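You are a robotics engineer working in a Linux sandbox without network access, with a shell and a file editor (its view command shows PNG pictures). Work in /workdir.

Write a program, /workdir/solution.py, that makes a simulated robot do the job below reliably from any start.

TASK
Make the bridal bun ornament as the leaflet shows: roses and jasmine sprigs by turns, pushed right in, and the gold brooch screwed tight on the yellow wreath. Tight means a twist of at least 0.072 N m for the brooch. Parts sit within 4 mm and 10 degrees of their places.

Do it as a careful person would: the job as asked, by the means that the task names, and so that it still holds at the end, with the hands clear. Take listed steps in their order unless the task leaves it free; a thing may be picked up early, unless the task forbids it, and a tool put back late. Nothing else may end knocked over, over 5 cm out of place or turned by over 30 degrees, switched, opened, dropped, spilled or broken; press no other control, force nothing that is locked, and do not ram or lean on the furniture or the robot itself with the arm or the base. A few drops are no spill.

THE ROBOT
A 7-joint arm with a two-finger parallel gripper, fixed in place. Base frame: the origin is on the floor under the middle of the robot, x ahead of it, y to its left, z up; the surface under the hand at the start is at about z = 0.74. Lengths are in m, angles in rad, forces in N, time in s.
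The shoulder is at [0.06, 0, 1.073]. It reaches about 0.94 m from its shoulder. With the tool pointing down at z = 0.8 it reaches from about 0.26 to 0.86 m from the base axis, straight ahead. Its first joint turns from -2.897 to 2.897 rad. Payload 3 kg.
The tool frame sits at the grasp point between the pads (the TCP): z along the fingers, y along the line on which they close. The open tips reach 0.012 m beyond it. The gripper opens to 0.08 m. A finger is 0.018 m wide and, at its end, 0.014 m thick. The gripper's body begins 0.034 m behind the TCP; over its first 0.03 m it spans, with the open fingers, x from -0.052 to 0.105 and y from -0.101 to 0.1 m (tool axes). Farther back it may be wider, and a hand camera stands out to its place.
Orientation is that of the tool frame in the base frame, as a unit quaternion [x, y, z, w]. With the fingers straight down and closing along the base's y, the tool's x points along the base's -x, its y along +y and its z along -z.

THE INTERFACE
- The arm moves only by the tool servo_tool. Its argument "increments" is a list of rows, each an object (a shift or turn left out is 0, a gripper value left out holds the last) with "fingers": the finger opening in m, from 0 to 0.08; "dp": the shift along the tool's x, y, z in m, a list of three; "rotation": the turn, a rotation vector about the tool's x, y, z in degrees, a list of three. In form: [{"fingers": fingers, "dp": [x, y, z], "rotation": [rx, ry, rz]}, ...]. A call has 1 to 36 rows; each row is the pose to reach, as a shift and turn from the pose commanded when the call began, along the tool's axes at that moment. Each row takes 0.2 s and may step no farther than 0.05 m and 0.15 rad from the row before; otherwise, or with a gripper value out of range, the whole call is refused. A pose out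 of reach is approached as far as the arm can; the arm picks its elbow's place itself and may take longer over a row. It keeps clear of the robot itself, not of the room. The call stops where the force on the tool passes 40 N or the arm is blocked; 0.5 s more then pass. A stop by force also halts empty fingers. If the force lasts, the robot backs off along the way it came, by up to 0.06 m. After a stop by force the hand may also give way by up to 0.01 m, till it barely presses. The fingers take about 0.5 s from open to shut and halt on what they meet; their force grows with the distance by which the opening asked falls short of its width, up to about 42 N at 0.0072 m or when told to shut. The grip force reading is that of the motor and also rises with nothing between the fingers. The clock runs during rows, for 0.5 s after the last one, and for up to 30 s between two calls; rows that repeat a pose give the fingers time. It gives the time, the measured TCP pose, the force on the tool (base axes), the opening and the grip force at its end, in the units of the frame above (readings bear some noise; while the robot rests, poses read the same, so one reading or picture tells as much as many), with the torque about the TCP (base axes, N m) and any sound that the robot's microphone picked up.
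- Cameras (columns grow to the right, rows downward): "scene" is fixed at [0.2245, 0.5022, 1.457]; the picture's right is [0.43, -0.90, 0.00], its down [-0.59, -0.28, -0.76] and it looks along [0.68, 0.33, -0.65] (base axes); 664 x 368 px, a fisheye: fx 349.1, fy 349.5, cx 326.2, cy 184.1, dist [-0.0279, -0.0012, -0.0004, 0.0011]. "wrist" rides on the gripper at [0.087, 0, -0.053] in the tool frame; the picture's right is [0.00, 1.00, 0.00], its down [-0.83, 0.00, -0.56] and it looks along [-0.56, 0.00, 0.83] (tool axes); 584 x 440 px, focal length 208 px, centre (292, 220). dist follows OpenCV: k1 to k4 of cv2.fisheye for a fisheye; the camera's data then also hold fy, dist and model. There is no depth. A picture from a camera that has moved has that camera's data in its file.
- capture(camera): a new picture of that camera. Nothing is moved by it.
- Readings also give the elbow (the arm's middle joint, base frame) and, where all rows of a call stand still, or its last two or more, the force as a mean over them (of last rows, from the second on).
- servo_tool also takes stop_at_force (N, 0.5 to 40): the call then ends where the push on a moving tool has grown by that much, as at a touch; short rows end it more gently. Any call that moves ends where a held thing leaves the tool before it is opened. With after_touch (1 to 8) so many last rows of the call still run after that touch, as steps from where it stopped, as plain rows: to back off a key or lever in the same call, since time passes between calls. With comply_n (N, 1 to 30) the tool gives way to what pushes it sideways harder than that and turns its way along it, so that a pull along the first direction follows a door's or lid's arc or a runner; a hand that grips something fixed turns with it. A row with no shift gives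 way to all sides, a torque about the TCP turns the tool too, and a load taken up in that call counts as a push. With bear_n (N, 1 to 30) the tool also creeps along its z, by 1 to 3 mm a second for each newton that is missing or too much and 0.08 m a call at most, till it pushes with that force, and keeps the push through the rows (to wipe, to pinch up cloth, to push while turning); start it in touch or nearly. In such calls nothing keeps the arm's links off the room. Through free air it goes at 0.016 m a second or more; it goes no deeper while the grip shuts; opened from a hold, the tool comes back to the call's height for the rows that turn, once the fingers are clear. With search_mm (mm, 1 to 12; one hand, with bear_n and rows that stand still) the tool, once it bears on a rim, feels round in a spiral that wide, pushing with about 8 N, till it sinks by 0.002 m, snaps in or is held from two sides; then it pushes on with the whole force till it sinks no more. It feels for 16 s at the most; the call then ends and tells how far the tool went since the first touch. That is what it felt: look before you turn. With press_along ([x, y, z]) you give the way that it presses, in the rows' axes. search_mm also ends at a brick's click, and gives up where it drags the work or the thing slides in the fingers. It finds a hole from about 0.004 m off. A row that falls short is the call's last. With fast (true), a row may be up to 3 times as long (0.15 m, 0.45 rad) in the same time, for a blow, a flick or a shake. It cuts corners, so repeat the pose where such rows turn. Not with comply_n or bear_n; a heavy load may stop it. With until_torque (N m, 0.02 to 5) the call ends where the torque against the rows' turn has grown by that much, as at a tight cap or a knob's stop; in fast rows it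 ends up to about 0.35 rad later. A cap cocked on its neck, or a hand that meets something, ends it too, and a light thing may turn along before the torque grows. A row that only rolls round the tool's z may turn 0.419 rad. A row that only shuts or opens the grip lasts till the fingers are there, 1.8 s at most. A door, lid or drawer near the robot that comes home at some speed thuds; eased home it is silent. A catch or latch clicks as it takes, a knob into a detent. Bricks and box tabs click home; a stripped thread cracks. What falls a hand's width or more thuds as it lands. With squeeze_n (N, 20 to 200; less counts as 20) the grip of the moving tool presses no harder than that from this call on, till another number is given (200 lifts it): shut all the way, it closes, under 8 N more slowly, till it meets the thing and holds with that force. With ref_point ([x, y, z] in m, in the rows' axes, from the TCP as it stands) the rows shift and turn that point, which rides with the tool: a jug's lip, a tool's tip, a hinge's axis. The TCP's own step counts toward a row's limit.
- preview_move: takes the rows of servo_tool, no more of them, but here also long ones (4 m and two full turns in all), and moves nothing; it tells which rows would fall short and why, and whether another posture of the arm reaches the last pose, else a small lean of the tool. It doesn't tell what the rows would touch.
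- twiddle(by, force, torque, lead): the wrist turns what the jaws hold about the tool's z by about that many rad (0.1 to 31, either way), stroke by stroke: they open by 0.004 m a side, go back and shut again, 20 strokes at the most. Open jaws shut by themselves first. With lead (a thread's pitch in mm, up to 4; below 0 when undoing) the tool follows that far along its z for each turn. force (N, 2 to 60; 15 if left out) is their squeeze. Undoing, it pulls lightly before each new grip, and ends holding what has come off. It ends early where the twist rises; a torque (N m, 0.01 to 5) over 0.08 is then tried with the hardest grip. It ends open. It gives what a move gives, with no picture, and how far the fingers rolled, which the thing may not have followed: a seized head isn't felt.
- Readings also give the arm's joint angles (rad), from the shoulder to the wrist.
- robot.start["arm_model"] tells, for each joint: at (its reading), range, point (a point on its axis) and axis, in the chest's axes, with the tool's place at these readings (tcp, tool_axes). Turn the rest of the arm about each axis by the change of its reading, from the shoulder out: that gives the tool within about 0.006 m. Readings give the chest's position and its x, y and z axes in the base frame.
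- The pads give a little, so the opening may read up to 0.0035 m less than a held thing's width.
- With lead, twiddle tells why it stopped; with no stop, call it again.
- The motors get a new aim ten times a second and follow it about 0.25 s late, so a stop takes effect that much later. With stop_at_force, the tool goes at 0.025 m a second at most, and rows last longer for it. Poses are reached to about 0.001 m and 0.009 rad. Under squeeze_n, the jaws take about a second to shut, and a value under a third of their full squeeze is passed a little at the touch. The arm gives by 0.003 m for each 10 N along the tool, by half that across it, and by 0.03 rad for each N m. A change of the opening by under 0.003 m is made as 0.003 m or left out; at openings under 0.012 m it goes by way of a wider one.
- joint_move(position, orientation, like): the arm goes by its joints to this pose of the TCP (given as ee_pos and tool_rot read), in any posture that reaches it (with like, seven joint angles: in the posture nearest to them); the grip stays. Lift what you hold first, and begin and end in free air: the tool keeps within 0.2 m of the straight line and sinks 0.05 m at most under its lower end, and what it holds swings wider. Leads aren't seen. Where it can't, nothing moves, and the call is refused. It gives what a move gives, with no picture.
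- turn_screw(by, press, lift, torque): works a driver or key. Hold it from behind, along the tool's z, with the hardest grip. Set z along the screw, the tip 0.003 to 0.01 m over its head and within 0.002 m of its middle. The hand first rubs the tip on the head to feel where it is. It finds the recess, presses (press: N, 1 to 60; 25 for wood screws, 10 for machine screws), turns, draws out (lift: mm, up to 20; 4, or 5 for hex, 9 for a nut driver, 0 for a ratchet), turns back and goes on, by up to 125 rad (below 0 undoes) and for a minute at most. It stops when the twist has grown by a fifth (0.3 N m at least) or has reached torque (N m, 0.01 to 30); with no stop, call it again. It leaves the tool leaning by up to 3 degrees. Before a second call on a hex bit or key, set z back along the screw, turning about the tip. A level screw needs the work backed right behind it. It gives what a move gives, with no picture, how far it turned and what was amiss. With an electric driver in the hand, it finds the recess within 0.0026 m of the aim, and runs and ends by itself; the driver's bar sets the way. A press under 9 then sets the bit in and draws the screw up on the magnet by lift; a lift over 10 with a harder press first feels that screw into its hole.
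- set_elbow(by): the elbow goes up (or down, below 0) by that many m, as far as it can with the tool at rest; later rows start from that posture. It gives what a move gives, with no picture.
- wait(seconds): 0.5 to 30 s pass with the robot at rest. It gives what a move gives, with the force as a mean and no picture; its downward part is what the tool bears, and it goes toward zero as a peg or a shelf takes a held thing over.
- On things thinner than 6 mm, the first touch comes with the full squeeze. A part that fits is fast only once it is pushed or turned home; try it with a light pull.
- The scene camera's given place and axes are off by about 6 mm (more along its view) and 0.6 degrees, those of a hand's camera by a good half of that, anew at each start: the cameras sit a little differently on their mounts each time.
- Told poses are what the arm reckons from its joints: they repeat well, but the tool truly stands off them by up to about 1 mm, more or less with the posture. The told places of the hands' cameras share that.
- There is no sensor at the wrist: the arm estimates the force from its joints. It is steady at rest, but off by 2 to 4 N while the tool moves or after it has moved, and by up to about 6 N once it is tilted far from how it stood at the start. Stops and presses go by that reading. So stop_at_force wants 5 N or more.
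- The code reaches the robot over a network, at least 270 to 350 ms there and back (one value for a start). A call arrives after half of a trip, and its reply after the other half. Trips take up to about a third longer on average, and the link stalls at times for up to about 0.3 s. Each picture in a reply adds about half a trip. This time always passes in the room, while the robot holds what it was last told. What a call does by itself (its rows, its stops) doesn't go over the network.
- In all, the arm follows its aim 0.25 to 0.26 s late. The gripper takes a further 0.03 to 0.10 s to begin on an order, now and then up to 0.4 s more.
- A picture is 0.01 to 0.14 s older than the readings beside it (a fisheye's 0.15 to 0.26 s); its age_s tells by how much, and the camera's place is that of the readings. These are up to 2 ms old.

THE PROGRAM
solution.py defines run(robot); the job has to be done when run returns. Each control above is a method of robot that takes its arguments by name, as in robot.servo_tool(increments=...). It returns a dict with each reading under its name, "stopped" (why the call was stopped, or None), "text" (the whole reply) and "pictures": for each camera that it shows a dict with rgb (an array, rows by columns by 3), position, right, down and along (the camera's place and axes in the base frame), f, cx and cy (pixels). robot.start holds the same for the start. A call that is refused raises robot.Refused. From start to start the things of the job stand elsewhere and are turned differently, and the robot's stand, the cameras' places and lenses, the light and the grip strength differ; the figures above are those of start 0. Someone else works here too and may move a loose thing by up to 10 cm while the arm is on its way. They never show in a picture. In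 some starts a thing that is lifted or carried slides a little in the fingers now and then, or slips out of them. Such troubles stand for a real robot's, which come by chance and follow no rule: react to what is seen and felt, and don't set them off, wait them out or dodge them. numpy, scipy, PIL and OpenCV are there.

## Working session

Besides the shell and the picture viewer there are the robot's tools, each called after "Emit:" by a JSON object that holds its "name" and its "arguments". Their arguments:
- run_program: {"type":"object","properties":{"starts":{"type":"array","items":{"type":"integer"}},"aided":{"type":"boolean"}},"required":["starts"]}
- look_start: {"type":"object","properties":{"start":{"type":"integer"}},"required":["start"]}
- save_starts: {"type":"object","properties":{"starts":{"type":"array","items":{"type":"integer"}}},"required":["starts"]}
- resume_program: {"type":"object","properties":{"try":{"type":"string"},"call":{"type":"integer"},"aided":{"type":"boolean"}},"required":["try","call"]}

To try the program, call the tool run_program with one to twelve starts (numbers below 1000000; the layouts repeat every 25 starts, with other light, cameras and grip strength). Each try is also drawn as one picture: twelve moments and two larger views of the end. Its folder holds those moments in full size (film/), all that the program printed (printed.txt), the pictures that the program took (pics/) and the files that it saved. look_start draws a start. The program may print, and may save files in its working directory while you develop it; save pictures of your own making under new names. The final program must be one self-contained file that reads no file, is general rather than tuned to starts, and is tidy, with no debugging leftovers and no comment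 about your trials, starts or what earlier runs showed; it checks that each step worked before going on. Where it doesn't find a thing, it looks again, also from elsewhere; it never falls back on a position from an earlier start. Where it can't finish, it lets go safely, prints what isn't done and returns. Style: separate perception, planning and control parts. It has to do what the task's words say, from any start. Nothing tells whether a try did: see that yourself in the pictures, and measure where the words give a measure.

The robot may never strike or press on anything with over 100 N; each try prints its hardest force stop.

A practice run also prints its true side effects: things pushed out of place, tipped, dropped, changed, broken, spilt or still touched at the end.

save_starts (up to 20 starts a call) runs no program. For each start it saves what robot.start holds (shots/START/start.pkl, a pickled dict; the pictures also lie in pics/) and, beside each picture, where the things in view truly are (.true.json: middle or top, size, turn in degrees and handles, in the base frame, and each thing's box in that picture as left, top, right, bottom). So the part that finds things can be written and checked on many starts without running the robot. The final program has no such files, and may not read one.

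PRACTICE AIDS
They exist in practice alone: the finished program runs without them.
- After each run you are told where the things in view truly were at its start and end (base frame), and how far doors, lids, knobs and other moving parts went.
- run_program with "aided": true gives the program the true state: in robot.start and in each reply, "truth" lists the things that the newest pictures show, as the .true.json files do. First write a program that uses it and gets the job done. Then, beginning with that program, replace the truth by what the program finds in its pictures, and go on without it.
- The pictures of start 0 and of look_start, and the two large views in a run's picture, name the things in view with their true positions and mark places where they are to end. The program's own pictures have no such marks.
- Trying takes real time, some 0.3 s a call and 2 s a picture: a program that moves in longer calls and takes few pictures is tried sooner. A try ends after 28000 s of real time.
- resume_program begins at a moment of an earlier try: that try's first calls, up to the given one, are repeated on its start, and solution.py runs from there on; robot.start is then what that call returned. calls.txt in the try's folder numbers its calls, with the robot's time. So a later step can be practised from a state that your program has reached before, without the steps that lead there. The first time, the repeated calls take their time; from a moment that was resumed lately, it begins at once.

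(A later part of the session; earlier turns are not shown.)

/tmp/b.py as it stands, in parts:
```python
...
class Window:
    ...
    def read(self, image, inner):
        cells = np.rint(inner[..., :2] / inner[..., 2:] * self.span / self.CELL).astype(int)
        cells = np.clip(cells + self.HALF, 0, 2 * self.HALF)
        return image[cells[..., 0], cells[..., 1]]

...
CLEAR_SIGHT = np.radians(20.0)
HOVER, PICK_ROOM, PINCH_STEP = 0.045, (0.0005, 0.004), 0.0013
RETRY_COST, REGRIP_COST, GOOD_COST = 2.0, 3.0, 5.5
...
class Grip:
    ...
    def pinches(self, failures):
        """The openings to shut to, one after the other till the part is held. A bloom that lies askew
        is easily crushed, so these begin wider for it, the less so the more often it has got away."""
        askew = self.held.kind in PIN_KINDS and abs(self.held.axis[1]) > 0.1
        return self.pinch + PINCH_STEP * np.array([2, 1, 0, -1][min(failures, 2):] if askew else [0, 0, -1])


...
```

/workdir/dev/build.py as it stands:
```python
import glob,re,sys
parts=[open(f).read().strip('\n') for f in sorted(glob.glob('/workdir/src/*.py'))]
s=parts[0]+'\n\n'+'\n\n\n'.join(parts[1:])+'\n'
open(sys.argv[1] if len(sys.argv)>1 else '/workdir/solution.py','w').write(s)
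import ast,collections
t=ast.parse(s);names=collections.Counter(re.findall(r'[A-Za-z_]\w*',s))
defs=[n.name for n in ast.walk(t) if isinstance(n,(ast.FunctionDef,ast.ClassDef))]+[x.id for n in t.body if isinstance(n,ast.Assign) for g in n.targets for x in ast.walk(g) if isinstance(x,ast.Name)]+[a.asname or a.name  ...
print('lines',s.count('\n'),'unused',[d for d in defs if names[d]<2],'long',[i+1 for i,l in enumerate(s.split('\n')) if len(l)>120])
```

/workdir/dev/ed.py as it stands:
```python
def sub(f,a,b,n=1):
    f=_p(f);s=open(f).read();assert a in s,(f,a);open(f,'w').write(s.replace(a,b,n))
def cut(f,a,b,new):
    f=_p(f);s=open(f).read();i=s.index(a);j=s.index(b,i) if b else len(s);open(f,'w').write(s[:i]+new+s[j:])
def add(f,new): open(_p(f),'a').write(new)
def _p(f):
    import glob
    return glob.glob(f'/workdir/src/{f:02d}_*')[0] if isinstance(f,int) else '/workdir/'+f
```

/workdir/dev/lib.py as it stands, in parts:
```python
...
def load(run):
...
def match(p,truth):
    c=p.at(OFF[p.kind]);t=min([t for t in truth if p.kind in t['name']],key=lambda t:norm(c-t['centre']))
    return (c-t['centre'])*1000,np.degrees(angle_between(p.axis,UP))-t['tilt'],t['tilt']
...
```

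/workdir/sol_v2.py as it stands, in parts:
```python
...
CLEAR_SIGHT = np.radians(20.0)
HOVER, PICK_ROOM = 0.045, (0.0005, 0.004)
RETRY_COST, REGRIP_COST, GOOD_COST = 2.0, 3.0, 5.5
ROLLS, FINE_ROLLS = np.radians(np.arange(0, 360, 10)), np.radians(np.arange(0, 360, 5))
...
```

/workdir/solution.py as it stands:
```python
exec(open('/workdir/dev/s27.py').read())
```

Emit:
{"name": "run_program", "arguments": {"starts": [114,113,69,62,63,84], "aided": true}}

```text
start 114: the program ran to its end; ended at 1841 s after 1029 calls; force stops 0; side effects: none; picture: runs/064_start114/film.png
truly, at the start (base frame, m): rose pin middle [0.293, 0.403, 0.764], turned -122.0 degrees; jasmine sprig middle [0.409, 0.497, 0.765], turned -40.0 degrees; rose pin middle [0.333, 0.447, 0.765], turned 147.0 degrees; jasmine sprig middle [0.298, 0.696, 0.765], turned -90.0 degrees; rose pin middle [0.273, 0.851, 0.766], turned 124.0 degrees; jasmine sprig middle [0.227, 0.792, 0.765], turned 139.0 degrees; rose pin middle [0.351, 0.675, 0.778], turned -162.0 degrees; jasmine sprig middle [0.382, 0.332, 0.766], turned -25.0 degrees; rose pin middle [0.146, 0.664, 0.765], turned 132.0 degrees; jasmine sprig middle [0.492, 0.437, 0.765], turned -152.0 degrees; crown wreath middle [0.142, 0.774, 0.768], turned -45.0 degrees; brooch middle [0.528, 0.389, 0.771], turned 135.0 degrees; bun pad middle [0.344, 0.587, 0.793], turned -45.0 degrees; bun board middle [0.337, 0.58, 0.759], turned -45.0 degrees
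truly, at the end (base frame, m): rose pin middle [0.293, 0.403, 0.764], turned -122.0 degrees; jasmine sprig middle [0.418, 0.496, 0.765], turned -70.0 degrees; rose pin middle [0.333, 0.447, 0.765], turned 147.0 degrees; jasmine sprig middle [0.21, 0.712, 0.778], turned -81.0 degrees; rose pin middle [0.273, 0.851, 0.766], turned 124.0 degrees; jasmine sprig middle [0.217, 0.793, 0.765], turned 118.0 degrees; rose pin middle [0.351, 0.675, 0.778], turned -162.0 degrees; jasmine sprig middle [0.382, 0.332, 0.766], turned -25.0 degrees; rose pin middle [0.146, 0.664, 0.765], turned 132.0 degrees; jasmine sprig middle [0.478, 0.421, 0.765], turned 177.0 degrees; crown wreath middle [0.142, 0.774, 0.768], turned -45.0 degrees; brooch middle [0.528, 0.389, 0.771], turned 135.0 degrees; bun pad middle [0.344, 0.587, 0.793], turned -45.0 degrees; bun board middle [0.337, 0.58, 0.759], turned -45.0 degrees; bun ornament leaflet middle [0.515, 0.789, 0.873], turned -49.0 degrees

start 113: the program ran to its end; ended at 2299 s after 1311 calls; force stops 0; side effects: none; picture: runs/064_start113/film.png
truly, at the start (base frame, m): rose pin middle [0.694, 0.274, 0.765], turned -175.0 degrees; jasmine sprig middle [0.535, 0.306, 0.765], turned -162.0 degrees; rose pin middle [0.385, 0.66, 0.765], turned -29.0 degrees; jasmine sprig middle [0.405, 0.609, 0.765], turned -54.0 degrees; rose pin middle [0.577, 0.496, 0.757], turned 95.0 degrees; jasmine sprig middle [0.348, 0.7, 0.765], turned 62.0 degrees; rose pin middle [0.395, 0.387, 0.765], turned -174.0 degrees; jasmine sprig middle [0.416, 0.296, 0.766], turned 73.0 degrees; rose pin middle [0.336, 0.344, 0.749], turned 103.0 degrees; jasmine sprig middle [0.468, 0.208, 0.749], turned 124.0 degrees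; crown wreath middle [0.248, 0.668, 0.768], turned -45.0 degrees; brooch middle [0.634, 0.283, 0.771], turned 135.0 degrees
truly, at the end (base frame, m): jasmine sprig middle [0.545, 0.304, 0.765], turned -158.0 degrees; rose pin middle [0.389, 0.659, 0.765], turned -29.0 degrees; jasmine sprig middle [0.414, 0.611, 0.765], turned -48.0 degrees; rose pin middle [0.579, 0.498, 0.757], turned 96.0 degrees; jasmine sprig middle [0.34, 0.699, 0.765], turned 75.0 degrees; rose pin middle [0.401, 0.388, 0.765], turned -174.0 degrees; jasmine sprig middle [0.416, 0.296, 0.766], turned 73.0 degrees; rose pin middle [0.336, 0.344, 0.749], turned 103.0 degrees; jasmine sprig middle [0.483, 0.203, 0.749], turned 117.0 degrees; crown wreath middle [0.249, 0.668, 0.768], turned -45.0 degrees; brooch middle [0.636, 0.285, 0.771], turned 135.0 degrees; bun pad middle [0.452, 0.481, 0.793], turned -45.0 degrees; bun board middle [0.445, 0.475, 0.759], turned -45.0 degrees; bun ornament leaflet middle [0.653, 0.683, 0.873], turned -39.0 degrees

start 69: the program ran to its end; ended at 1627 s after 888 calls; force stops 0; side effects: none; picture: runs/064_start69/film.png
truly, at the start (base frame, m): rose pin middle [0.544, 0.527, 0.765], turned -5.0 degrees; jasmine sprig middle [0.432, 0.484, 0.78], turned -5.0 degrees; rose pin middle [0.178, 0.706, 0.765], turned 67.0 degrees; jasmine sprig middle [0.265, 0.732, 0.765], turned -168.0 degrees; rose pin middle [0.109, 0.548, 0.753], turned 70.0 degrees; jasmine sprig middle [0.246, 0.786, 0.765], turned -140.0 degrees; rose pin middle [0.238, 0.646, 0.765], turned 31.0 degrees; jasmine sprig middle [0.268, 0.399, 0.766], turned 38.0 degrees; rose pin middle [0.247, 0.495, 0.764], turned -161.0 degrees; jasmine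 sprig middle [0.387, 0.288, 0.749], turned 8.0 degrees; crown wreath middle [0.142, 0.774, 0.768], turned -45.0 degrees; brooch middle [0.528, 0.389, 0.771], turned 135.0 degrees; bun pad middle [0.344, 0.587, 0.793], turned -45.0 degrees
truly, at the end (base frame, m): rose pin middle [0.547, 0.526, 0.765], turned -5.0 degrees; jasmine sprig middle [0.432, 0.484, 0.78], turned -5.0 degrees; rose pin middle [0.18, 0.709, 0.765], turned 67.0 degrees; jasmine sprig middle [0.258, 0.724, 0.761], turned 157.0 degrees; rose pin middle [0.109, 0.548, 0.753], turned 70.0 degrees; jasmine sprig middle [0.245, 0.783, 0.765], turned -154.0 degrees; rose pin middle [0.241, 0.648, 0.765], turned 31.0 degrees; jasmine sprig middle [0.268, 0.399, 0.766], turned 38.0 degrees; rose pin middle [0.248, 0.496, 0.764], turned -164.0 degrees; jasmine sprig middle [0.384, 0.281, 0.749], turned -2.0 degrees; crown wreath middle [0.142, 0.774, 0.768], turned -45.0 degrees; brooch middle [0.528, 0.389, 0.771], turned 135.0 degrees; bun pad middle [0.344, 0.587, 0.793], turned -45.0 degrees; bun board middle [0.337, 0.58, 0.759], turned -45.0 degrees; bun ornament leaflet middle [0.54, 0.759, 0.873], turned -42.0 degrees; silk kerchief middle [0.144, 1.076, 0.765], its own corners [[0.081, 0.986, 0.804], [0.014, 1.082, 0.74], [0.27, 1.148, 0.741], [0.267, 1.024, 0.776]], 27% lying open

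start 62: the program ran to its end; ended at 1652 s after 976 calls; force stops 0; side effects: none; picture: runs/064_start62/film.png
truly, at the start (base frame, m): rose pin middle [0.316, 0.387, 0.749], turned -87.0 degrees; jasmine sprig middle [0.465, 0.311, 0.765], turned -67.0 degrees; rose pin middle [0.218, 0.768, 0.757], turned -176.0 degrees; jasmine sprig middle [0.366, 0.623, 0.765], turned -139.0 degrees; rose pin middle [0.311, 0.658, 0.765], turned 95.0 degrees; jasmine sprig middle [0.292, 0.744, 0.778], turned 163.0 degrees; rose pin middle [0.418, 0.356, 0.776], turned -44.0 degrees; jasmine sprig middle [0.354, 0.316, 0.766], turned 138.0 degrees; rose pin middle [0.2, 0.557, 0.765], turned -147.0 degrees; jasmine sprig middle [0.575, 0.38, 0.765], turned -97.0 degrees; crown wreath middle [0.213, 0.704, 0.768], turned -45.0 degrees; brooch middle [0.598, 0.318, 0.771], turned 135.0 degrees; bun pad middle [0.414, 0.516, 0.793], turned -45.0 degrees; bun board middle [0.407, 0.509, 0.759], turned -45.0 degrees
truly, at the end (base frame, m): rose pin middle [0.316, 0.387, 0.749], turned -87.0 degrees; jasmine sprig middle [0.478, 0.304, 0.765], turned -88.0 degrees; rose pin middle [0.218, 0.768, 0.757], turned -176.0 degrees; jasmine sprig middle [0.366, 0.622, 0.765], turned -156.0 degrees; rose pin middle [0.311, 0.659, 0.765], turned 96.0 degrees; jasmine sprig middle [0.292, 0.745, 0.778], turned 163.0 degrees; rose pin middle [0.42, 0.358, 0.776], turned -44.0 degrees; jasmine sprig middle [0.354, 0.316, 0.766], turned 138.0 degrees; rose pin middle [0.201, 0.557, 0.765], turned -147.0 degrees; jasmine sprig middle [0.584, 0.38, 0.765], turned -90.0 degrees; crown wreath middle [0.213, 0.704, 0.768], turned -45.0 degrees; brooch middle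 [0.601, 0.321, 0.771], turned 135.0 degrees; bun pad middle [0.415, 0.518, 0.793], turned -45.0 degrees; bun board middle [0.408, 0.511, 0.759], turned -45.0 degrees; bun ornament leaflet middle [0.624, 0.709, 0.873], turned -42.0 degrees

start 63: the program ran to its end; ended at 2248 s after 1314 calls; force stops 0; side effects: none; picture: runs/064_start63/film.png
truly, at the start (base frame, m): rose pin middle [0.694, 0.274, 0.765], turned -175.0 degrees; jasmine sprig middle [0.535, 0.306, 0.765], turned -162.0 degrees; rose pin middle [0.385, 0.66, 0.765], turned -29.0 degrees; jasmine sprig middle [0.405, 0.609, 0.765], turned -54.0 degrees; rose pin middle [0.577, 0.496, 0.757], turned 95.0 degrees; jasmine sprig middle [0.348, 0.7, 0.765], turned 62.0 degrees; rose pin middle [0.395, 0.387, 0.765], turned -174.0 degrees; jasmine sprig middle [0.416, 0.296, 0.766], turned 73.0 degrees; rose pin middle [0.336, 0.344, 0.749], turned 103.0 degrees; jasmine sprig middle [0.468, 0.208, 0.749], turned 124.0 degrees; crown wreath middle [0.248, 0.668, 0.768], turned -45.0 degrees; brooch middle [0.634, 0.283, 0.771], turned 135.0 degrees
truly, at the end (base frame, m): rose pin middle [0.7, 0.276, 0.765], turned -175.0 degrees; jasmine sprig middle [0.542, 0.308, 0.761], turned -153.0 degrees; rose pin middle [0.388, 0.659, 0.765], turned -29.0 degrees; jasmine sprig middle [0.423, 0.597, 0.761], turned -102.0 degrees; rose pin middle [0.578, 0.498, 0.757], turned 96.0 degrees; jasmine sprig middle [0.344, 0.718, 0.765], turned 35.0 degrees; rose pin middle [0.4, 0.388, 0.765], turned -174.0 degrees; jasmine sprig middle [0.416, 0.296, 0.766], turned 73.0 degrees; rose pin middle [0.336, 0.344, 0.749], turned 103.0 degrees; jasmine sprig middle [0.485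, 0.194, 0.749], turned 106.0 degrees; brooch middle [0.635, 0.284, 0.771], turned 135.0 degrees; bun pad middle [0.451, 0.482, 0.793], turned -45.0 degrees; bun board middle [0.444, 0.475, 0.759], turned -45.0 degrees; bun ornament leaflet middle [0.653, 0.683, 0.873], turned -39.0 degrees

start 84: the program ran to its end; ended at 2491 s after 1444 calls; force stops 0; side effects: none; picture: runs/064_start84/film.png
truly, at the start (base frame, m): rose pin middle [0.553, 0.16, 0.765], turned -123.0 degrees; jasmine sprig middle [0.495, 0.386, 0.765], turned -138.0 degrees; rose pin middle [0.161, 0.692, 0.764], turned -11.0 degrees; jasmine sprig middle [0.411, 0.679, 0.749], turned -97.0 degrees; rose pin middle [0.17, 0.469, 0.766], turned -129.0 degrees; jasmine sprig middle [0.294, 0.608, 0.78], turned 155.0 degrees; rose pin middle [0.449, 0.301, 0.78], turned -158.0 degrees; jasmine sprig middle [0.376, 0.265, 0.749], turned -149.0 degrees; rose pin middle [0.374, 0.621, 0.765], turned 161.0 degrees; jasmine sprig middle [0.521, 0.228, 0.765], turned 164.0 degrees; crown wreath middle [0.213, 0.633, 0.768], turned -45.0 degrees; brooch middle [0.598, 0.247, 0.771], turned 135.0 degrees; bun pad middle [0.414, 0.445, 0.793], turned -45.0 degrees; bun board middle [0.407, 0.438, 0.759], turned -45.0 degrees
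truly, at the end (base frame, m): rose pin middle [0.553, 0.16, 0.765], turned -123.0 degrees; jasmine sprig middle [0.516, 0.397, 0.761], turned -93.0 degrees; rose pin middle [0.161, 0.692, 0.764], turned -11.0 degrees; jasmine sprig middle [0.446, 0.67, 0.749], turned -104.0 degrees; rose pin middle [0.17, 0.469, 0.766], turned -129.0 degrees; jasmine sprig middle [0.294, 0.608, 0.78], turned 155.0 degrees; rose pin middle [0.449, 0.303, 0.779], turned -158.0 degrees; jasmine sprig middle [0.355, 0.245, 0.749], turned 174.0 degrees; rose pin middle [0.374, 0.621, 0.765], turned 161.0 degrees; jasmine sprig middle [0.524, 0.217, 0.761], turned -177.0 degrees; crown wreath middle [0.213, 0.633, 0.768], turned -45.0 degrees; brooch middle [0.598, 0.247, 0.771], turned 135.0 degrees; bun pad middle [0.414, 0.445, 0.793], turned -45.0 degrees; bun board middle [0.407, 0.438, 0.759], turned -45.0 degrees; bun ornament leaflet middle [0.591, 0.661, 0.873], turned -49.0 degrees
```

```bash
cd /workdir && python - <<'E'
import pickle,glob,numpy as np,collections
R=[r for f in sorted(glob.glob('runs/064*/grips.pkl')) for n,p,rec in pickle.load(open(f,'rb')) for r in rec]
print(len(R),'missed',sum(not r[2] for r in R))
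for lo,hi in((0,.45),(.45,.7),(.7,1)):
    S=[r for r in R if lo<=r[1]<hi]
    C=collections.Counter(h for r in S for h in r[2]);print(lo,sorted(C.items()))
    print('   deep',collections.Counter((o[0],round(o[1])) for r in S for o in r[3] if o[2]>8).most_common(), max(o[2] for r in S for o in r[3]))
E
```

```text
295 missed 9
0 [((np.float64(24.8), True), 12), ((np.float64(26.1), False), 32), ((np.float64(26.1), True), 122)]
   deep [((np.float64(26.1), 20), 3), ((np.float64(26.1), 22), 2), ((np.float64(26.1), 23), 2)] 22.8
0.45 [((np.float64(22.2), False), 1), ((np.float64(22.2), True), 1), ((np.float64(23.5), False), 2), ((np.float64(23.5), True), 8), ((np.float64(24.8), False), 23), ((np.float64(24.8), True), 55), ((np.float64(26.1), False), 43), ((np.float64(26.1), True), 111)]
   deep [((np.float64(24.8), 21), 3), ((np.float64(24.8), 19), 2), ((np.float64(26.1), 22), 2), ((np.float64(24.8), 20), 2), ((np.float64(26.1), 21), 1), ((np.float64(24.8), 22), 1), ((np.float64(26.1), 24), 1), ((np.float64(26.1), 26), 1), ((np.float64(24.8), 25), 1)] 26.7
0.7 [((np.float64(22.2), False), 2), ((np.float64(22.2), True), 2), ((np.float64(23.5), False), 3), ((np.float64(23.5), True), 7), ((np.float64(24.8), False), 3), ((np.float64(24.8), True), 7), ((np.float64(26.1), False), 14), ((np.float64(26.1), True), 120)]
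   deep [((np.float64(26.1), 21), 6), ((np.float64(26.1), 26), 5), ((np.float64(26.1), 19), 1), ((np.float64(23.5), 17), 1), ((np.float64(26.1), 25), 1), ((np.float64(26.1), 20), 1), ((np.float64(23.5), 18), 1)] 29.3
```

```bash
cd /workdir && python - <<'E'
import glob,re,numpy as np,collections
C=collections.defaultdict(list);per=collections.defaultdict(list)
for f in sorted(glob.glob('runs/064*/dbg.txt')):
    L=[(m[1],float(m[2]),float(m[3]),'left' in l) for l in open(f) for m in [re.match(r'\s+[\d.]+ (\w+) w([\d.]+)/([\d.]+) F',l)] if m]
    i=0
    while i<len(L)-8:
        if L[i][0] in('shut_on','feels_hold') and L[i][1]<29 and L[i][2]>.5 and L[i+1][0]=='run' and any(x[0]=='shut_on' for x in L[i-3:i+1]) and not (L[i][0]=='feels_hold' and [x[0] for x in L[i-3:i] if x[0]!='feels_hold'][-1]=='run'):
            g=L[i][2];k=i+1
            while L[k][3]: k+=1
            gs=[L[k][2]];k+=1
            while L[k][0]=='feels_hold': gs.append(L[k][2]);k+=1
            C[int(np.digitize(g,[.8,1.0,1.3,1.7,2.5]))].append(max(gs)>.5);per[f[14:17]].append(max(gs)>.5);i=k
        i+=1
for k in sorted(C): print(k,len(C[k]),round(1-np.mean(C[k]),2))
print({k:round(1-np.mean(v),2) for k,v in per.items()})
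E
grep -h -A12 'TAKE' runs/064_start62/dbg.txt | sed -n '200,240p' | cut -c1-60 | awk '{printf "%s %s | ", $2, $3}'
```

```text
0 130 0.18
1 101 0.19
2 113 0.12
3 86 0.09
4 69 0.39
5 64 0.47
{'113': np.float64(0.25), '114': np.float64(0.3), '62/': np.float64(0.11), '63/': np.float64(0.21), '69/': np.float64(0.17), '84/': np.float64(0.22)}
run w26.1/0.6 | run w26.1/0.3 | run w37.2/0.1 | shut_on w26.1/0.4 | feels_hold w26.1/0.3 | feels_hold w26.1/0.3 | feels_hold w26.1/1.1 | run w26.1/0.1 | feels_hold w26.1/0.4 | feels_hold w26.1/0.4 |   | v42 TAKE | run w37.2/0.0 | shut_on w26.1/0.1 | feels_hold w26.1/0.1 | feels_hold w26.1/0.1 | feels_hold w26.1/0.0 | shut_on w37.2/0.0 | shut_on w23.1/2.1 | run w23.1/1.0 | run w23.1/1.2 | run w36.9/0.1 | shut_on w26.1/0.1 | feels_hold w26.1/0.1 |   | v44 TAKE | run w37.2/0.0 | shut_on w24.0/4.5 | shut_on w26.1/0.6 | run w26.1/0.7 | run w26.1/1.2 | run w37.2/0.0 | shut_on w25.5/0.2 | shut_on w26.1/0.9 | run w26.1/0.8 | run w26.1/0.6 | run w36.9/0.0 | run w36.9/0.1 |   | v46 TAKE | run w36.6/0.0 | 
```

```bash
cd /workdir && python - <<'E'
exec(open('dev/ed.py').read())
sub(24,"return self.pinch + PINCH_STEP * np.array([2, 1, 0, -1][min(failures, 2):] if askew else [0, 0, -1])","return self.pinch + np.array((GENTLER[failures:] if askew else ()) + FIRMER)")
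sub(20,"HOVER, PICK_ROOM, PINCH_STEP = 0.045, (0.0005, 0.004), 0.0013","HOVER, PICK_ROOM = 0.045, (0.0005, 0.004)\nGENTLER, FIRMER = (0.002, 0.001), (0.0, -0.0005, -0.002)")
E
python dev/build.py /tmp/b.py; echo "exec(open('/workdir/dev/rt.py').read())" > solution.py
```

```text
lines 2569 unused [] long []
```

Emit:
{"name": "run_program", "arguments": {"starts": [118,119,120,121,122,123,124,137,138,139,140,142], "aided": true}}

```text
start 118: the program ran to its end; ended at 1545 s after 613 calls; force stops 0; side effects: none; picture: runs/065_start118/film.png
truly, at the start (base frame, m): rose pin middle [0.338, 0.384, 0.766], turned 141.0 degrees; jasmine sprig middle [0.467, 0.449, 0.78], turned -5.0 degrees; rose pin middle [0.239, 0.812, 0.765], turned -79.0 degrees; jasmine sprig middle [0.404, 0.668, 0.757], turned 78.0 degrees; rose pin middle [0.324, 0.441, 0.765], turned 58.0 degrees; jasmine sprig middle [0.347, 0.706, 0.765], turned -155.0 degrees; rose pin middle [0.276, 0.46, 0.756], turned -113.0 degrees; jasmine sprig middle [0.39, 0.42, 0.765], turned 124.0 degrees; rose pin middle [0.131, 0.809, 0.766], turned -165.0 degrees; jasmine sprig middle [0.499, 0.33, 0.765], turned 87.0 degrees; crown wreath middle [0.177, 0.739, 0.768], turned -45.0 degrees; brooch middle [0.563, 0.354, 0.771], turned 135.0 degrees; bun pad middle [0.379, 0.552, 0.793], turned -45.0 degrees; bun board middle [0.372, 0.544, 0.759], turned -45.0 degrees
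truly, at the end (base frame, m): rose pin middle [0.408, 0.516, 0.81], turned -92.0 degrees; jasmine sprig middle [0.423, 0.54, 0.811], turned 7.0 degrees; rose pin middle [0.373, 0.597, 0.81], turned -110.0 degrees; jasmine sprig middle [0.382, 0.505, 0.811], turned 19.0 degrees; rose pin middle [0.354, 0.51, 0.81], turned -100.0 degrees; jasmine sprig middle [0.347, 0.585, 0.81], turned 150.0 degrees; rose pin middle [0.332, 0.56, 0.81], turned 46.0 degrees; jasmine sprig middle [0.401, 0.59, 0.81], turned 56.0 degrees; rose pin middle [0.42, 0.569, 0.81], turned -98.0 degrees; jasmine sprig middle [0.335, 0.532, 0.81], turned -35.0 degrees; crown wreath middle [0.377, 0.551, 0.821], turned -120.0 degrees; brooch middle [0.377, 0.55, 0.836], turned -169.0 degrees; bun pad middle [0.377, 0.55, 0.793], turned -48.0 degrees; bun board middle [0.372, 0.545, 0.759], turned -45.0 degrees; bun ornament leaflet middle [0.578, 0.752, 0.873], turned -43.0 degrees
Trying again: the jasmine is not in the fingers.
Trying again: the jasmine has moved.
Trying again: the rose is not in the fingers.
Trying again: the jasmine is not where it was.
Trying again: the jasmine does not go in.
The ornament is finished.

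start 119: the program ran to its end; ended at 1428 s after 593 calls; force stops 0; side effects: none; picture: runs/065_start119/film.png
truly, at the start (base frame, m): rose pin middle [0.544, 0.527, 0.765], turned -5.0 degrees; jasmine sprig middle [0.432, 0.484, 0.78], turned -5.0 degrees; rose pin middle [0.178, 0.706, 0.765], turned 67.0 degrees; jasmine sprig middle [0.265, 0.732, 0.765], turned -168.0 degrees; rose pin middle [0.109, 0.548, 0.753], turned 70.0 degrees; jasmine sprig middle [0.246, 0.786, 0.765], turned -140.0 degrees; rose pin middle [0.238, 0.646, 0.765], turned 31.0 degrees; jasmine sprig middle [0.268, 0.399, 0.766], turned 38.0 degrees; rose pin middle [0.247, 0.495, 0.764], turned -161.0 degrees; jasmine sprig middle [0.387, 0.288, 0.749], turned 8.0 degrees; crown wreath middle [0.142, 0.774, 0.768], turned -45.0 degrees; brooch middle [0.528, 0.389, 0.771], turned 135.0 degrees; bun pad middle [0.344, 0.587, 0.793], turned -45.0 degrees; bun board middle [0.337, 0.58, 0.759], turned -45.0 degrees
truly, at the end (base frame, m): rose pin middle [0.371, 0.55, 0.81], turned -1.0 degrees; jasmine sprig middle [0.315, 0.624, 0.81], turned -34.0 degrees; rose pin middle [0.298, 0.601, 0.81], turned -102.0 degrees; jasmine sprig middle [0.299, 0.572, 0.81], turned 26.0 degrees; rose pin middle [0.316, 0.549, 0.81], turned -35.0 degrees; jasmine sprig middle [0.343, 0.541, 0.81], turned -72.0 degrees; rose pin middle [0.342, 0.633, 0.81], turned 153.0 degrees; jasmine sprig middle [0.387, 0.573, 0.81], turned -95.0 degrees; rose pin middle [0.386, 0.602, 0.81], turned -179.0 degrees; jasmine sprig middle [0.37, 0.624, 0.81], turned 92.0 degrees; crown wreath middle [0.342, 0.587, 0.821], turned -145.0 degrees; brooch middle [0.343, 0.587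, 0.836], turned -110.0 degrees; bun pad middle [0.343, 0.587, 0.793], turned -53.0 degrees; bun board middle [0.337, 0.58, 0.759], turned -45.0 degrees; bun ornament leaflet middle [0.54, 0.759, 0.873], turned -42.0 degrees
Trying again: the rose has moved.
Trying again: the rose is not where it was.
Trying again: the jasmine does not go in.
The ornament is finished.

start 120: the program ran to its end; ended at 1449 s after 592 calls; force stops 0; side effects: none; picture: runs/065_start120/film.png
truly, at the start (base frame, m): rose pin middle [0.719, 0.508, 0.753], turned -133.0 degrees; jasmine sprig middle [0.542, 0.466, 0.765], turned -135.0 degrees; rose pin middle [0.543, 0.681, 0.763], turned -3.0 degrees; rose pin middle [0.561, 0.505, 0.765], turned -50.0 degrees; rose pin middle [0.376, 0.471, 0.765], turned -138.0 degrees; jasmine sprig middle [0.452, 0.337, 0.766], turned -90.0 degrees; rose pin middle [0.233, 0.597, 0.765], turned 177.0 degrees; jasmine sprig middle [0.516, 0.33, 0.765], turned 150.0 degrees; crown wreath middle [0.248, 0.739, 0.768], turned -45.0 degrees; brooch middle [0.634, 0.354, 0.771], turned 135.0 degrees
truly, at the end (base frame, m): rose pin middle [0.441, 0.599, 0.81], turned -30.0 degrees; jasmine sprig middle [0.469, 0.593, 0.81], turned 86.0 degrees; rose pin middle [0.477, 0.519, 0.81], turned 152.0 degrees; jasmine sprig middle [0.49, 0.543, 0.811], turned 151.0 degrees; rose pin middle [0.488, 0.572, 0.81], turned 108.0 degrees; jasmine sprig middle [0.451, 0.508, 0.81], turned -90.0 degrees; rose pin middle [0.423, 0.513, 0.81], turned -68.0 degrees; jasmine sprig middle [0.404, 0.535, 0.81], turned -119.0 degrees; rose pin middle [0.4, 0.563, 0.81], turned -69.0 degrees; jasmine sprig middle [0.416,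 0.588, 0.811], turned 149.0 degrees; crown wreath middle [0.446, 0.553, 0.821], turned 152.0 degrees; brooch middle [0.446, 0.553, 0.836], turned -108.0 degrees; bun pad middle [0.446, 0.553, 0.793], turned -48.0 degrees; bun board middle [0.443, 0.545, 0.759], turned -45.0 degrees; bun ornament leaflet middle [0.624, 0.766, 0.873], turned -45.0 degrees
Trying again: the jasmine has slid in the fingers.
The ornament is finished.

start 121: the program ran to its end; ended at 1559 s after 604 calls; force stops 0; side effects: none; picture: runs/065_start121/film.png
truly, at the start (base frame, m): rose pin middle [0.661, 0.348, 0.765], turned -71.0 degrees; jasmine sprig middle [0.503, 0.371, 0.765], turned 139.0 degrees; rose pin middle [0.294, 0.476, 0.765], turned 130.0 degrees; jasmine sprig middle [0.39, 0.753, 0.764], turned -29.0 degrees; rose pin middle [0.293, 0.417, 0.764], turned -55.0 degrees; jasmine sprig middle [0.364, 0.773, 0.752], turned -132.0 degrees; rose pin middle [0.557, 0.501, 0.765], turned 115.0 degrees; jasmine sprig middle [0.379, 0.329, 0.766], turned 132.0 degrees; rose pin middle [0.115, 0.611, 0.764], turned 173.0 degrees; jasmine sprig middle [0.558, 0.345, 0.765], turned -9.0 degrees; crown wreath middle [0.213, 0.704, 0.768], turned -45.0 degrees; brooch middle [0.598, 0.318, 0.771], turned 135.0 degrees
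truly, at the end (base frame, m): rose pin middle [0.389, 0.475, 0.81], turned -31.0 degrees; jasmine sprig middle [0.437, 0.553, 0.811], turned 44.0 degrees; rose pin middle [0.456, 0.532, 0.81], turned 80.0 degrees; jasmine sprig middle [0.37, 0.497, 0.811], turned 27.0 degrees; rose pin middle [0.409, 0.56, 0.81], turned -165.0 degrees; jasmine sprig middle [0.457, 0.504, 0.81], turned 34.0 degrees; rose pin middle [0.368, 0.525, 0.81], turned -41.0 degrees; jasmine sprig middle [0.383, 0.55, 0.81], turned -63.0 degrees; rose pin middle [0.443, 0.479, 0.81], turned 151.0 degrees; jasmine sprig middle [0.416, 0.469, 0.81], turned -101.0 degrees; crown wreath middle [0.413, 0.514, 0.821], turned -97.0 degrees; brooch middle [0.413, 0.514, 0.836], turned -96.0 degrees; bun pad middle [0.413, 0.514, 0.793], turned -50.0 degrees; bun board middle [0.407, 0.509, 0.759], turned -45.0 degrees; bun ornament leaflet middle [0.622, 0.696, 0.873], turned -43.0 degrees
Trying again: the jasmine is not in the fingers.
The ornament is finished.

start 122: the program ran to its end; ended at 1413 s after 585 calls; force stops 0; side effects: none; picture: runs/065_start122/film.png
truly, at the start (base frame, m): rose pin middle [0.504, 0.44, 0.765], turned -16.0 degrees; jasmine sprig middle [0.563, 0.479, 0.78], turned 52.0 degrees; rose pin middle [0.417, 0.744, 0.765], turned -59.0 degrees; jasmine sprig middle [0.453, 0.698, 0.765], turned 34.0 degrees; rose pin middle [0.322, 0.576, 0.757], turned -35.0 degrees; jasmine sprig middle [0.378, 0.78, 0.765], turned 29.0 degrees; rose pin middle [0.733, 0.405, 0.765], turned 33.0 degrees; jasmine sprig middle [0.44, 0.404, 0.766], turned 71.0 degrees; rose pin middle [0.26, 0.68, 0.765], turned 132.0 degrees; jasmine sprig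 middle [0.591, 0.41, 0.78], turned -45.0 degrees; crown wreath middle [0.284, 0.774, 0.768], turned -45.0 degrees; brooch middle [0.669, 0.389, 0.771], turned 135.0 degrees; bun pad middle [0.485, 0.587, 0.793], turned -45.0 degrees
truly, at the end (base frame, m): rose pin middle [0.438, 0.596, 0.81], turned -139.0 degrees; jasmine sprig middle [0.484, 0.537, 0.811], turned -11.0 degrees; rose pin middle [0.511, 0.547, 0.81], turned 77.0 degrees; jasmine sprig middle [0.527, 0.571, 0.81], turned -175.0 degrees; rose pin middle [0.526, 0.599, 0.81], turned -33.0 degrees; jasmine sprig middle [0.512, 0.625, 0.817], turned 41.0 degrees; rose pin middle [0.481, 0.63, 0.81], turned 144.0 degrees; jasmine sprig middle [0.439, 0.568, 0.811], turned -97.0 degrees; rose pin middle [0.457, 0.545, 0.81], turned -66.0 degrees; jasmine sprig middle [0.454, 0.62, 0.81], turned -101.0 degrees; crown wreath middle [0.482, 0.583, 0.821], turned 41.0 degrees; brooch middle [0.483, 0.583, 0.836], turned -112.0 degrees; bun pad middle [0.483, 0.583, 0.793], turned -52.0 degrees; bun board middle [0.478, 0.58, 0.759], turned -45.0 degrees; bun ornament leaflet middle [0.68, 0.754, 0.873], turned -50.0 degrees
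Trying again: the jasmine is not in the fingers.
Trying again: the jasmine is not where it was.
Not done: a jasmine not right home.

start 123: the program ran to its end; ended at 1561 s after 673 calls; force stops 0; side effects: none; picture: runs/065_start123/film.png
truly, at the start (base frame, m): rose pin middle [0.302, 0.494, 0.765], turned -43.0 degrees; jasmine sprig middle [0.432, 0.484, 0.78], turned -5.0 degrees; rose pin middle [0.221, 0.573, 0.765], turned -143.0 degrees; jasmine sprig middle [0.296, 0.765, 0.765], turned -176.0 degrees; rose pin middle [0.254, 0.512, 0.765], turned 149.0 degrees; jasmine sprig middle [0.236, 0.779, 0.765], turned -134.0 degrees; rose pin middle [0.615, 0.453, 0.765], turned -51.0 degrees; jasmine sprig middle [0.34, 0.351, 0.764], turned -89.0 degrees; rose pin middle [0.334, 0.722, 0.761], turned -153.0 degrees; jasmine sprig middle [0.425, 0.376, 0.765], turned 151.0 degrees; crown wreath middle [0.142, 0.774, 0.768], turned -45.0 degrees; brooch middle [0.528, 0.389, 0.771], turned 135.0 degrees
truly, at the end (base frame, m): rose pin middle [0.375, 0.552, 0.81], turned 55.0 degrees; jasmine sprig middle [0.362, 0.626, 0.81], turned 90.0 degrees; rose pin middle [0.296, 0.591, 0.81], turned -60.0 degrees; jasmine sprig middle [0.387, 0.578, 0.811], turned -37.0 degrees; rose pin middle [0.383, 0.606, 0.81], turned 146.0 degrees; jasmine sprig middle [0.349, 0.539, 0.811], turned -44.0 degrees; rose pin middle [0.321, 0.543, 0.81], turned -27.0 degrees; jasmine sprig middle [0.309, 0.617, 0.811], turned 120.0 degrees; rose pin middle [0.334, 0.63, 0.81], turned 155.0 degrees; jasmine sprig middle [0.3, 0.563, 0.811], turned -4.0 degrees; crown wreath middle [0.342, 0.585, 0.821], turned 151.0 degrees; brooch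 middle [0.341, 0.584, 0.836], turned -69.0 degrees; bun pad middle [0.341, 0.584, 0.793], turned -44.0 degrees; bun board middle [0.337, 0.58, 0.759], turned -45.0 degrees; bun ornament leaflet middle [0.532, 0.753, 0.873], turned -45.0 degrees
Trying again: the rose is not in the fingers.
Trying again: the jasmine does not go in.
Trying again: the jasmine does not go in.
Trying again: the jasmine has slid in the fingers.
Trying again: the jasmine is not where it was.
The ornament is finished.

start 124: the program ran to its end; ended at 1686 s after 715 calls; force stops 0; side effects: none; picture: runs/065_start124/film.png
truly, at the start (base frame, m): rose pin middle [0.558, 0.288, 0.765], turned -41.0 degrees; jasmine sprig middle [0.523, 0.483, 0.765], turned -125.0 degrees; rose pin middle [0.35, 0.827, 0.766], turned 142.0 degrees; jasmine sprig middle [0.469, 0.686, 0.765], turned 13.0 degrees; rose pin middle [0.5, 0.345, 0.765], turned 42.0 degrees; jasmine sprig middle [0.349, 0.751, 0.765], turned -9.0 degrees; rose pin middle [0.346, 0.439, 0.766], turned -20.0 degrees; jasmine sprig middle [0.501, 0.296, 0.764], turned -47.0 degrees; rose pin middle [0.188, 0.737, 0.757], turned 142.0 degrees; jasmine sprig middle [0.59, 0.377, 0.765], turned 35.0 degrees; crown wreath middle [0.248, 0.739, 0.768], turned -45.0 degrees; brooch middle [0.634, 0.354, 0.771], turned 135.0 degrees; bun pad middle [0.45, 0.552, 0.793], turned -45.0 degrees; bun board middle [0.443, 0.544, 0.759], turned -45.0 degrees
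truly, at the end (base frame, m): rose pin middle [0.49, 0.562, 0.81], turned 43.0 degrees; jasmine sprig middle [0.474, 0.586, 0.81], turned 79.0 degrees; rose pin middle [0.402, 0.565, 0.81], turned 108.0 degrees; jasmine sprig middle [0.489, 0.533, 0.81], turned 145.0 degrees; rose pin middle [0.447, 0.596, 0.81], turned 147.0 degrees; jasmine sprig middle [0.444, 0.503, 0.81], turned -109.0 degrees; rose pin middle [0.417, 0.513, 0.81], turned -108.0 degrees; jasmine sprig middle [0.401, 0.537, 0.811], turned 117.0 degrees; rose pin middle [0.471, 0.511, 0.81], turned 163.0 degrees; jasmine sprig middle [0.42, 0.587, 0.811], turned 97.0 degrees; crown wreath middle [0.446, 0.55, 0.821], turned -54.0 degrees; brooch middle [0.445, 0.549, 0.836], turned -124.0 degrees; bun pad middle [0.445, 0.549, 0.793], turned -56.0 degrees; bun board middle [0.443, 0.544, 0.759], turned -45.0 degrees; bun ornament leaflet middle [0.637, 0.761, 0.873], turned -41.0 degrees
Trying again: the rose is not in the fingers.
Trying again: the rose is not in the fingers.
Trying again: the jasmine does not go in.
Trying again: the jasmine is not in the fingers.
Trying again: the wreath is not in the fingers.
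The ornament is finished.

start 137: the program ran to its end; ended at 1631 s after 635 calls; force stops 0; side effects: none; picture: runs/065_start137/film.png
truly, at the start (base frame, m): rose pin middle [0.316, 0.387, 0.749], turned -87.0 degrees; jasmine sprig middle [0.465, 0.311, 0.765], turned -67.0 degrees; rose pin middle [0.218, 0.768, 0.757], turned -176.0 degrees; jasmine sprig middle [0.366, 0.623, 0.765], turned -139.0 degrees; rose pin middle [0.311, 0.658, 0.765], turned 95.0 degrees; jasmine sprig middle [0.292, 0.744, 0.778], turned 163.0 degrees; rose pin middle [0.418, 0.356, 0.776], turned -44.0 degrees; jasmine sprig middle [0.354, 0.316, 0.766], turned 138.0 degrees; rose pin middle [0.2, 0.557, 0.765], turned -147.0 degrees; jasmine sprig middle [0.575, 0.38, 0.765], turned -97.0 degrees; crown wreath middle [0.213, 0.704, 0.768], turned -45.0 degrees; brooch middle [0.598, 0.318, 0.771], turned 135.0 degrees; bun pad middle [0.414, 0.516, 0.793], turned -45.0 degrees
truly, at the end (base frame, m): rose pin middle [0.446, 0.484, 0.81], turned -63.0 degrees; jasmine sprig middle [0.431, 0.557, 0.811], turned 93.0 degrees; rose pin middle [0.366, 0.521, 0.81], turned 77.0 degrees; jasmine sprig middle [0.42, 0.47, 0.81], turned 128.0 degrees; rose pin middle [0.403, 0.561, 0.81], turned -132.0 degrees; jasmine sprig middle [0.378, 0.547, 0.81], turned 152.0 degrees; rose pin middle [0.452, 0.538, 0.81], turned -130.0 degrees; jasmine sprig middle [0.457, 0.51, 0.811], turned -24.0 degrees; rose pin middle [0.392, 0.474, 0.81], turned -24.0 degrees; jasmine sprig middle [0.371, 0.493, 0.81], turned 34.0 degrees; crown wreath middle [0.411, 0.516, 0.821], turned -90.0 degrees; brooch middle [0.412, 0.516, 0.836], turned -110.0 degrees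; bun pad middle [0.412, 0.516, 0.793], turned -43.0 degrees; bun board middle [0.407, 0.509, 0.759], turned -45.0 degrees; bun ornament leaflet middle [0.624, 0.709, 0.873], turned -42.0 degrees
Trying again: the jasmine has moved.
Trying again: the jasmine is not where it was.
Trying again: the jasmine does not go in.
Trying again: the jasmine is not where it was.
The ornament is finished.

start 138: the program ran to its end; ended at 1336 s after 538 calls; force stops 0; side effects: none; picture: runs/065_start138/film.png
truly, at the start (base frame, m): rose pin middle [0.694, 0.274, 0.765], turned -175.0 degrees; jasmine sprig middle [0.535, 0.306, 0.765], turned -162.0 degrees; rose pin middle [0.385, 0.66, 0.765], turned -29.0 degrees; jasmine sprig middle [0.405, 0.609, 0.765], turned -54.0 degrees; rose pin middle [0.577, 0.496, 0.757], turned 95.0 degrees; jasmine sprig middle [0.348, 0.7, 0.765], turned 62.0 degrees; rose pin middle [0.395, 0.387, 0.765], turned -174.0 degrees; jasmine sprig middle [0.416, 0.296, 0.766], turned 73.0 degrees; rose pin middle [0.336, 0.344, 0.749], turned 103.0 degrees; jasmine sprig middle [0.468, 0.208, 0.749], turned 124.0 degrees; crown wreath middle [0.248, 0.668, 0.768], turned -45.0 degrees; brooch middle [0.634, 0.283, 0.771], turned 135.0 degrees; bun pad middle [0.45, 0.481, 0.793], turned -45.0 degrees; bun board middle [0.443, 0.474, 0.759], turned -45.0 degrees
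truly, at the end (base frame, m): rose pin middle [0.442, 0.524, 0.81], turned -135.0 degrees; jasmine sprig middle [0.494, 0.47, 0.81], turned -171.0 degrees; rose pin middle [0.481, 0.445, 0.81], turned 45.0 degrees; jasmine sprig middle [0.471, 0.519, 0.81], turned -148.0 degrees; rose pin middle [0.428, 0.437, 0.81], turned 83.0 degrees; jasmine sprig middle [0.456, 0.432, 0.81], turned -96.0 degrees; rose pin middle [0.491, 0.499, 0.81], turned -127.0 degrees; jasmine sprig middle [0.408, 0.458, 0.81], turned 91.0 degrees; rose pin middle [0.403, 0.486, 0.81], turned -170.0 degrees; jasmine sprig middle [0.417, 0.512, 0.811], turned -151.0 degrees; crown wreath middle [0.449, 0.479, 0.821], turned -76.0 degrees; brooch middle [0.449, 0.478, 0.836], turned -67.0 degrees; bun pad middle [0.449, 0.478, 0.793], turned -46.0 degrees; bun board middle [0.443, 0.474, 0.759], turned -45.0 degrees; bun ornament leaflet middle [0.653, 0.683, 0.873], turned -39.0 degrees
The ornament is finished.

start 139: the program ran to its end; ended at 1689 s after 658 calls; force stops 0; side effects: none; picture: runs/065_start139/film.png
truly, at the start (base frame, m): rose pin middle [0.293, 0.403, 0.764], turned -122.0 degrees; jasmine sprig middle [0.409, 0.497, 0.765], turned -40.0 degrees; rose pin middle [0.333, 0.447, 0.765], turned 147.0 degrees; jasmine sprig middle [0.298, 0.696, 0.765], turned -90.0 degrees; rose pin middle [0.273, 0.851, 0.766], turned 124.0 degrees; jasmine sprig middle [0.227, 0.792, 0.765], turned 139.0 degrees; rose pin middle [0.351, 0.675, 0.778], turned -162.0 degrees; jasmine sprig middle [0.382, 0.332, 0.766], turned -25.0 degrees; rose pin middle [0.146, 0.664, 0.765], turned 132.0 degrees; jasmine sprig middle [0.492, 0.437, 0.765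], turned -152.0 degrees; crown wreath middle [0.142, 0.774, 0.768], turned -45.0 degrees; brooch middle [0.528, 0.389, 0.771], turned 135.0 degrees
truly, at the end (base frame, m): rose pin middle [0.338, 0.631, 0.81], turned 15.0 degrees; jasmine sprig middle [0.366, 0.625, 0.81], turned 51.0 degrees; rose pin middle [0.321, 0.544, 0.81], turned -67.0 degrees; jasmine sprig middle [0.312, 0.619, 0.81], turned -77.0 degrees; rose pin middle [0.298, 0.594, 0.81], turned 143.0 degrees; jasmine sprig middle [0.349, 0.539, 0.81], turned -65.0 degrees; rose pin middle [0.375, 0.551, 0.81], turned 81.0 degrees; jasmine sprig middle [0.389, 0.576, 0.811], turned -26.0 degrees; rose pin middle [0.385, 0.605, 0.81], turned 111.0 degrees; jasmine sprig middle [0.302, 0.566, 0.81], turned 28.0 degrees; crown wreath middle [0.343, 0.585, 0.821], turned -141.0 degrees; brooch middle [0.343, 0.585, 0.836], turned -130.0 degrees; bun pad middle [0.343, 0.585, 0.793], turned -47.0 degrees; bun board middle [0.337, 0.58, 0.759], turned -45.0 degrees; bun ornament leaflet middle [0.515, 0.789, 0.873], turned -49.0 degrees
Trying again: the rose is not in the fingers.
Trying again: the rose has moved.
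The ornament is finished.

start 140: the program ran to its end; ended at 1350 s after 564 calls; force stops 0; side effects: none; picture: runs/065_start140/film.png
truly, at the start (base frame, m): rose pin middle [0.453, 0.336, 0.766], turned 121.0 degrees; jasmine sprig middle [0.528, 0.563, 0.765], turned 112.0 degrees; rose pin middle [0.136, 0.755, 0.765], turned 55.0 degrees; jasmine sprig middle [0.377, 0.771, 0.765], turned -110.0 degrees; rose pin middle [0.284, 0.466, 0.753], turned -142.0 degrees; jasmine sprig middle [0.326, 0.834, 0.756], turned 68.0 degrees; rose pin middle [0.405, 0.459, 0.765], turned -103.0 degrees; jasmine sprig middle [0.45, 0.431, 0.78], turned -125.0 degrees; rose pin middle [0.28, 0.443, 0.764], turned -124.0 degrees; jasmine sprig middle [0.491, 0.37, 0.765], turned 127.0 degrees; crown wreath middle [0.213, 0.774, 0.768], turned -45.0 degrees; brooch middle [0.598, 0.389, 0.771], turned 135.0 degrees
truly, at the end (base frame, m): rose pin middle [0.445, 0.555, 0.81], turned -149.0 degrees; jasmine sprig middle [0.46, 0.579, 0.81], turned 154.0 degrees; rose pin middle [0.457, 0.608, 0.81], turned 58.0 degrees; jasmine sprig middle [0.438, 0.629, 0.811], turned 126.0 degrees; rose pin middle [0.369, 0.6, 0.81], turned -157.0 degrees; jasmine sprig middle [0.372, 0.571, 0.81], turned 173.0 degrees; rose pin middle [0.391, 0.55, 0.81], turned -63.0 degrees; jasmine sprig middle [0.385, 0.624, 0.811], turned -122.0 degrees; rose pin middle [0.41, 0.636, 0.81], turned 158.0 degrees; jasmine sprig middle [0.418, 0.544, 0.811], turned -99.0 degrees; crown wreath middle [0.414, 0.589, 0.821], turned -67.0 degrees; brooch middle [0.414, 0.59, 0.836], turned 152.0 degrees; bun pad middle [0.414, 0.59, 0.793], turned -49.0 degrees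; bun board middle [0.408, 0.58, 0.759], turned -45.0 degrees; bun ornament leaflet middle [0.595, 0.781, 0.873], turned -48.0 degrees
Trying again: the wreath is not in the fingers.
The ornament is finished.

start 142: the program ran to its end; ended at 1316 s after 533 calls; force stops 0; side effects: none; picture: runs/065_start142/film.png
truly, at the start (base frame, m): rose pin middle [0.562, 0.488, 0.765], turned -132.0 degrees; jasmine sprig middle [0.345, 0.494, 0.765], turned -82.0 degrees; rose pin middle [0.17, 0.635, 0.778], turned 15.0 degrees; jasmine sprig middle [0.259, 0.764, 0.78], turned 75.0 degrees; rose pin middle [0.113, 0.724, 0.776], turned 1.0 degrees; jasmine sprig middle [0.202, 0.816, 0.765], turned -93.0 degrees; rose pin middle [0.441, 0.406, 0.765], turned 99.0 degrees; jasmine sprig middle [0.293, 0.466, 0.765], turned -178.0 degrees; rose pin middle [-0.033, 0.828, 0.766], turned 32.0 degrees; jasmine sprig middle [0.373, 0.437, 0.765], turned -112.0 degrees; crown wreath middle [0.107, 0.81, 0.768], turned -45.0 degrees; brooch middle [0.492, 0.424, 0.771], turned 135.0 degrees; bun pad middle [0.308, 0.622, 0.793], turned -45.0 degrees; bun board middle [0.301, 0.615, 0.759], turned -45.0 degrees; bun ornament leaflet middle [0.485, 0.794, 0.873], turned -38.0 degrees
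truly, at the end (base frame, m): rose pin middle [0.284, 0.581, 0.81], turned -29.0 degrees; jasmine sprig middle [0.313, 0.576, 0.81], turned -55.0 degrees; rose pin middle [0.339, 0.587, 0.81], turned -98.0 degrees; jasmine sprig middle [0.276, 0.656, 0.81], turned 43.0 degrees; rose pin middle [0.302, 0.668, 0.81], turned 131.0 degrees; jasmine sprig middle [0.352, 0.612, 0.81], turned -142.0 degrees; rose pin middle [0.349, 0.641, 0.81], turned 83.0 degrees; jasmine sprig middle [0.265, 0.603, 0.811], turned 31.0 degrees; rose pin middle [0.262, 0.631, 0.81], turned -129.0 degrees; jasmine sprig middle [0.33, 0.662, 0.81], turned -130.0 degrees; crown wreath middle [0.307, 0.622, 0.821], turned -140.0 degrees; brooch middle [0.307, 0.622, 0.836], turned -175.0 degrees; bun pad middle [0.307, 0.622, 0.793], turned -47.0 degrees; bun board middle [0.301, 0.615, 0.759], turned -45.0 degrees; bun ornament leaflet middle [0.485, 0.794, 0.873], turned -38.0 degrees
The ornament is finished.
```

```bash
cd /workdir; grep -v '^  ' runs/065_start122/dbg.txt | grep -n 'FINISH\|SEATS\|FIT\|slide' | tail -32 | sed -E 's/ [02468]:-?[0-9.]+//g' | cut -c1-130
```

```text
52:471s v61 FINISH [53,10,73] tilt 25 c0.3 lean 25 back 29
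54:482s v63 SEATS~2.1~2.1~2.1~2.1 
58:520s v68 FIT 5 tilt 25 c0.3 lean 25 back 42
60: slide 69 5.8 TRUE err [0.6,-0.3,4.5] dtilt -1 (26)
61:532s v70 FINISH [-53,10,73] tilt 25 c0.2 lean 25 back 36
63:545s v72 SEATS~2.1~2.7~2.1 5:0.0 
74:659s v86 FIT 9 tilt 25 c0.6 lean 42 back 42
76: slide 87 4.2 TRUE err [3.2,-0.4,2.2] dtilt 0 (25)
77:675s v88 FINISH [43,-21,73] tilt 25 c0.4 lean 25 back 35
79:687s v90 SEATS~2.0~2.6~2.0 5:0.5 9:0.0 
83:731s v95 FIT 1 tilt 25 c1.1 lean 46 back 42
85: slide 96 4.6 TRUE err [2.7,-0.1,2.7] dtilt 1 (24)
86:745s v97 FINISH [42,41,73] tilt 25 c1.6 lean 25 back 35
88:757s v99 SEATS~2.2~2.1~2.0 5:0.2 9:0.3 1:0.1 
95:845s v107 FIT 7 tilt 25 c0.9 lean 34 back 42
97: slide 108 4.6 TRUE err [2.7,-1.6,3.2] dtilt 0 (25)
98:859s v109 FINISH [-16,-40,73] tilt 25 c0.8 lean 25 back 36
100:871s v111 SEATS~2.1~2.1 5:0.4 9:0.4 1:0.4 7:0.2 
107:946s v119 FIT 3 tilt 25 c1.9 lean 34 back 37
109: slide 120 3.8 TRUE err [3.3,0.2,1.4] dtilt -1 (26)
110:961s v121 FINISH [-16,60,73] tilt 25 c4.2 lean 5 back 35
112:973s v123 SEATS~2.5 5:0.4 9:0.4 1:0.1 7:0.4 3:13.5~6.3 
113:979s v123 FINISH [-16,60,73] tilt 25 c4.9 lean 10 back 27
115:993s v125 SEATS~2.3~2.0~2.0 5:0.4 9:0.3 1:0.3 7:0.6 3:13.7~6.6 
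116:999s v125 FINISH [-16,60,73] tilt 25 c4.9 lean 19 back 28
118:1018s v127 SEATS~2.5~2.5~2.4 5:0.2 9:-0.1 1:-0.3 7:0.4 3:10.8~4.7 
119:1028s v127 FINISH [-15,61,73] tilt 25 c4.5 lean 5 back 25
122:1054s v131 SEATS~2.1~2.3~2.1~2.5~2.6 5:0.2 9:-0.4 1:-0.6 7:0.1 3:7.7~4.8 
126:1091s v136 FIT wreath tilt 0 c0.5 lean 20 back 36
130:1106s v140 SEATS~2.7~2.8~2.1 5:0.7 9:-0.1 1:-0.7 7:0.6 3:8.8~3.6 wreath:-1.9 
134:1136s v145 FIT brooch tilt 0 c0.1 lean 0 back 31
138:1408s v148 SEATS~2.0 5:0.5 9:0.7 1:0.3 7:0.6 3:8.7~2.7 wreath:0.0 brooch:-1.2 
```

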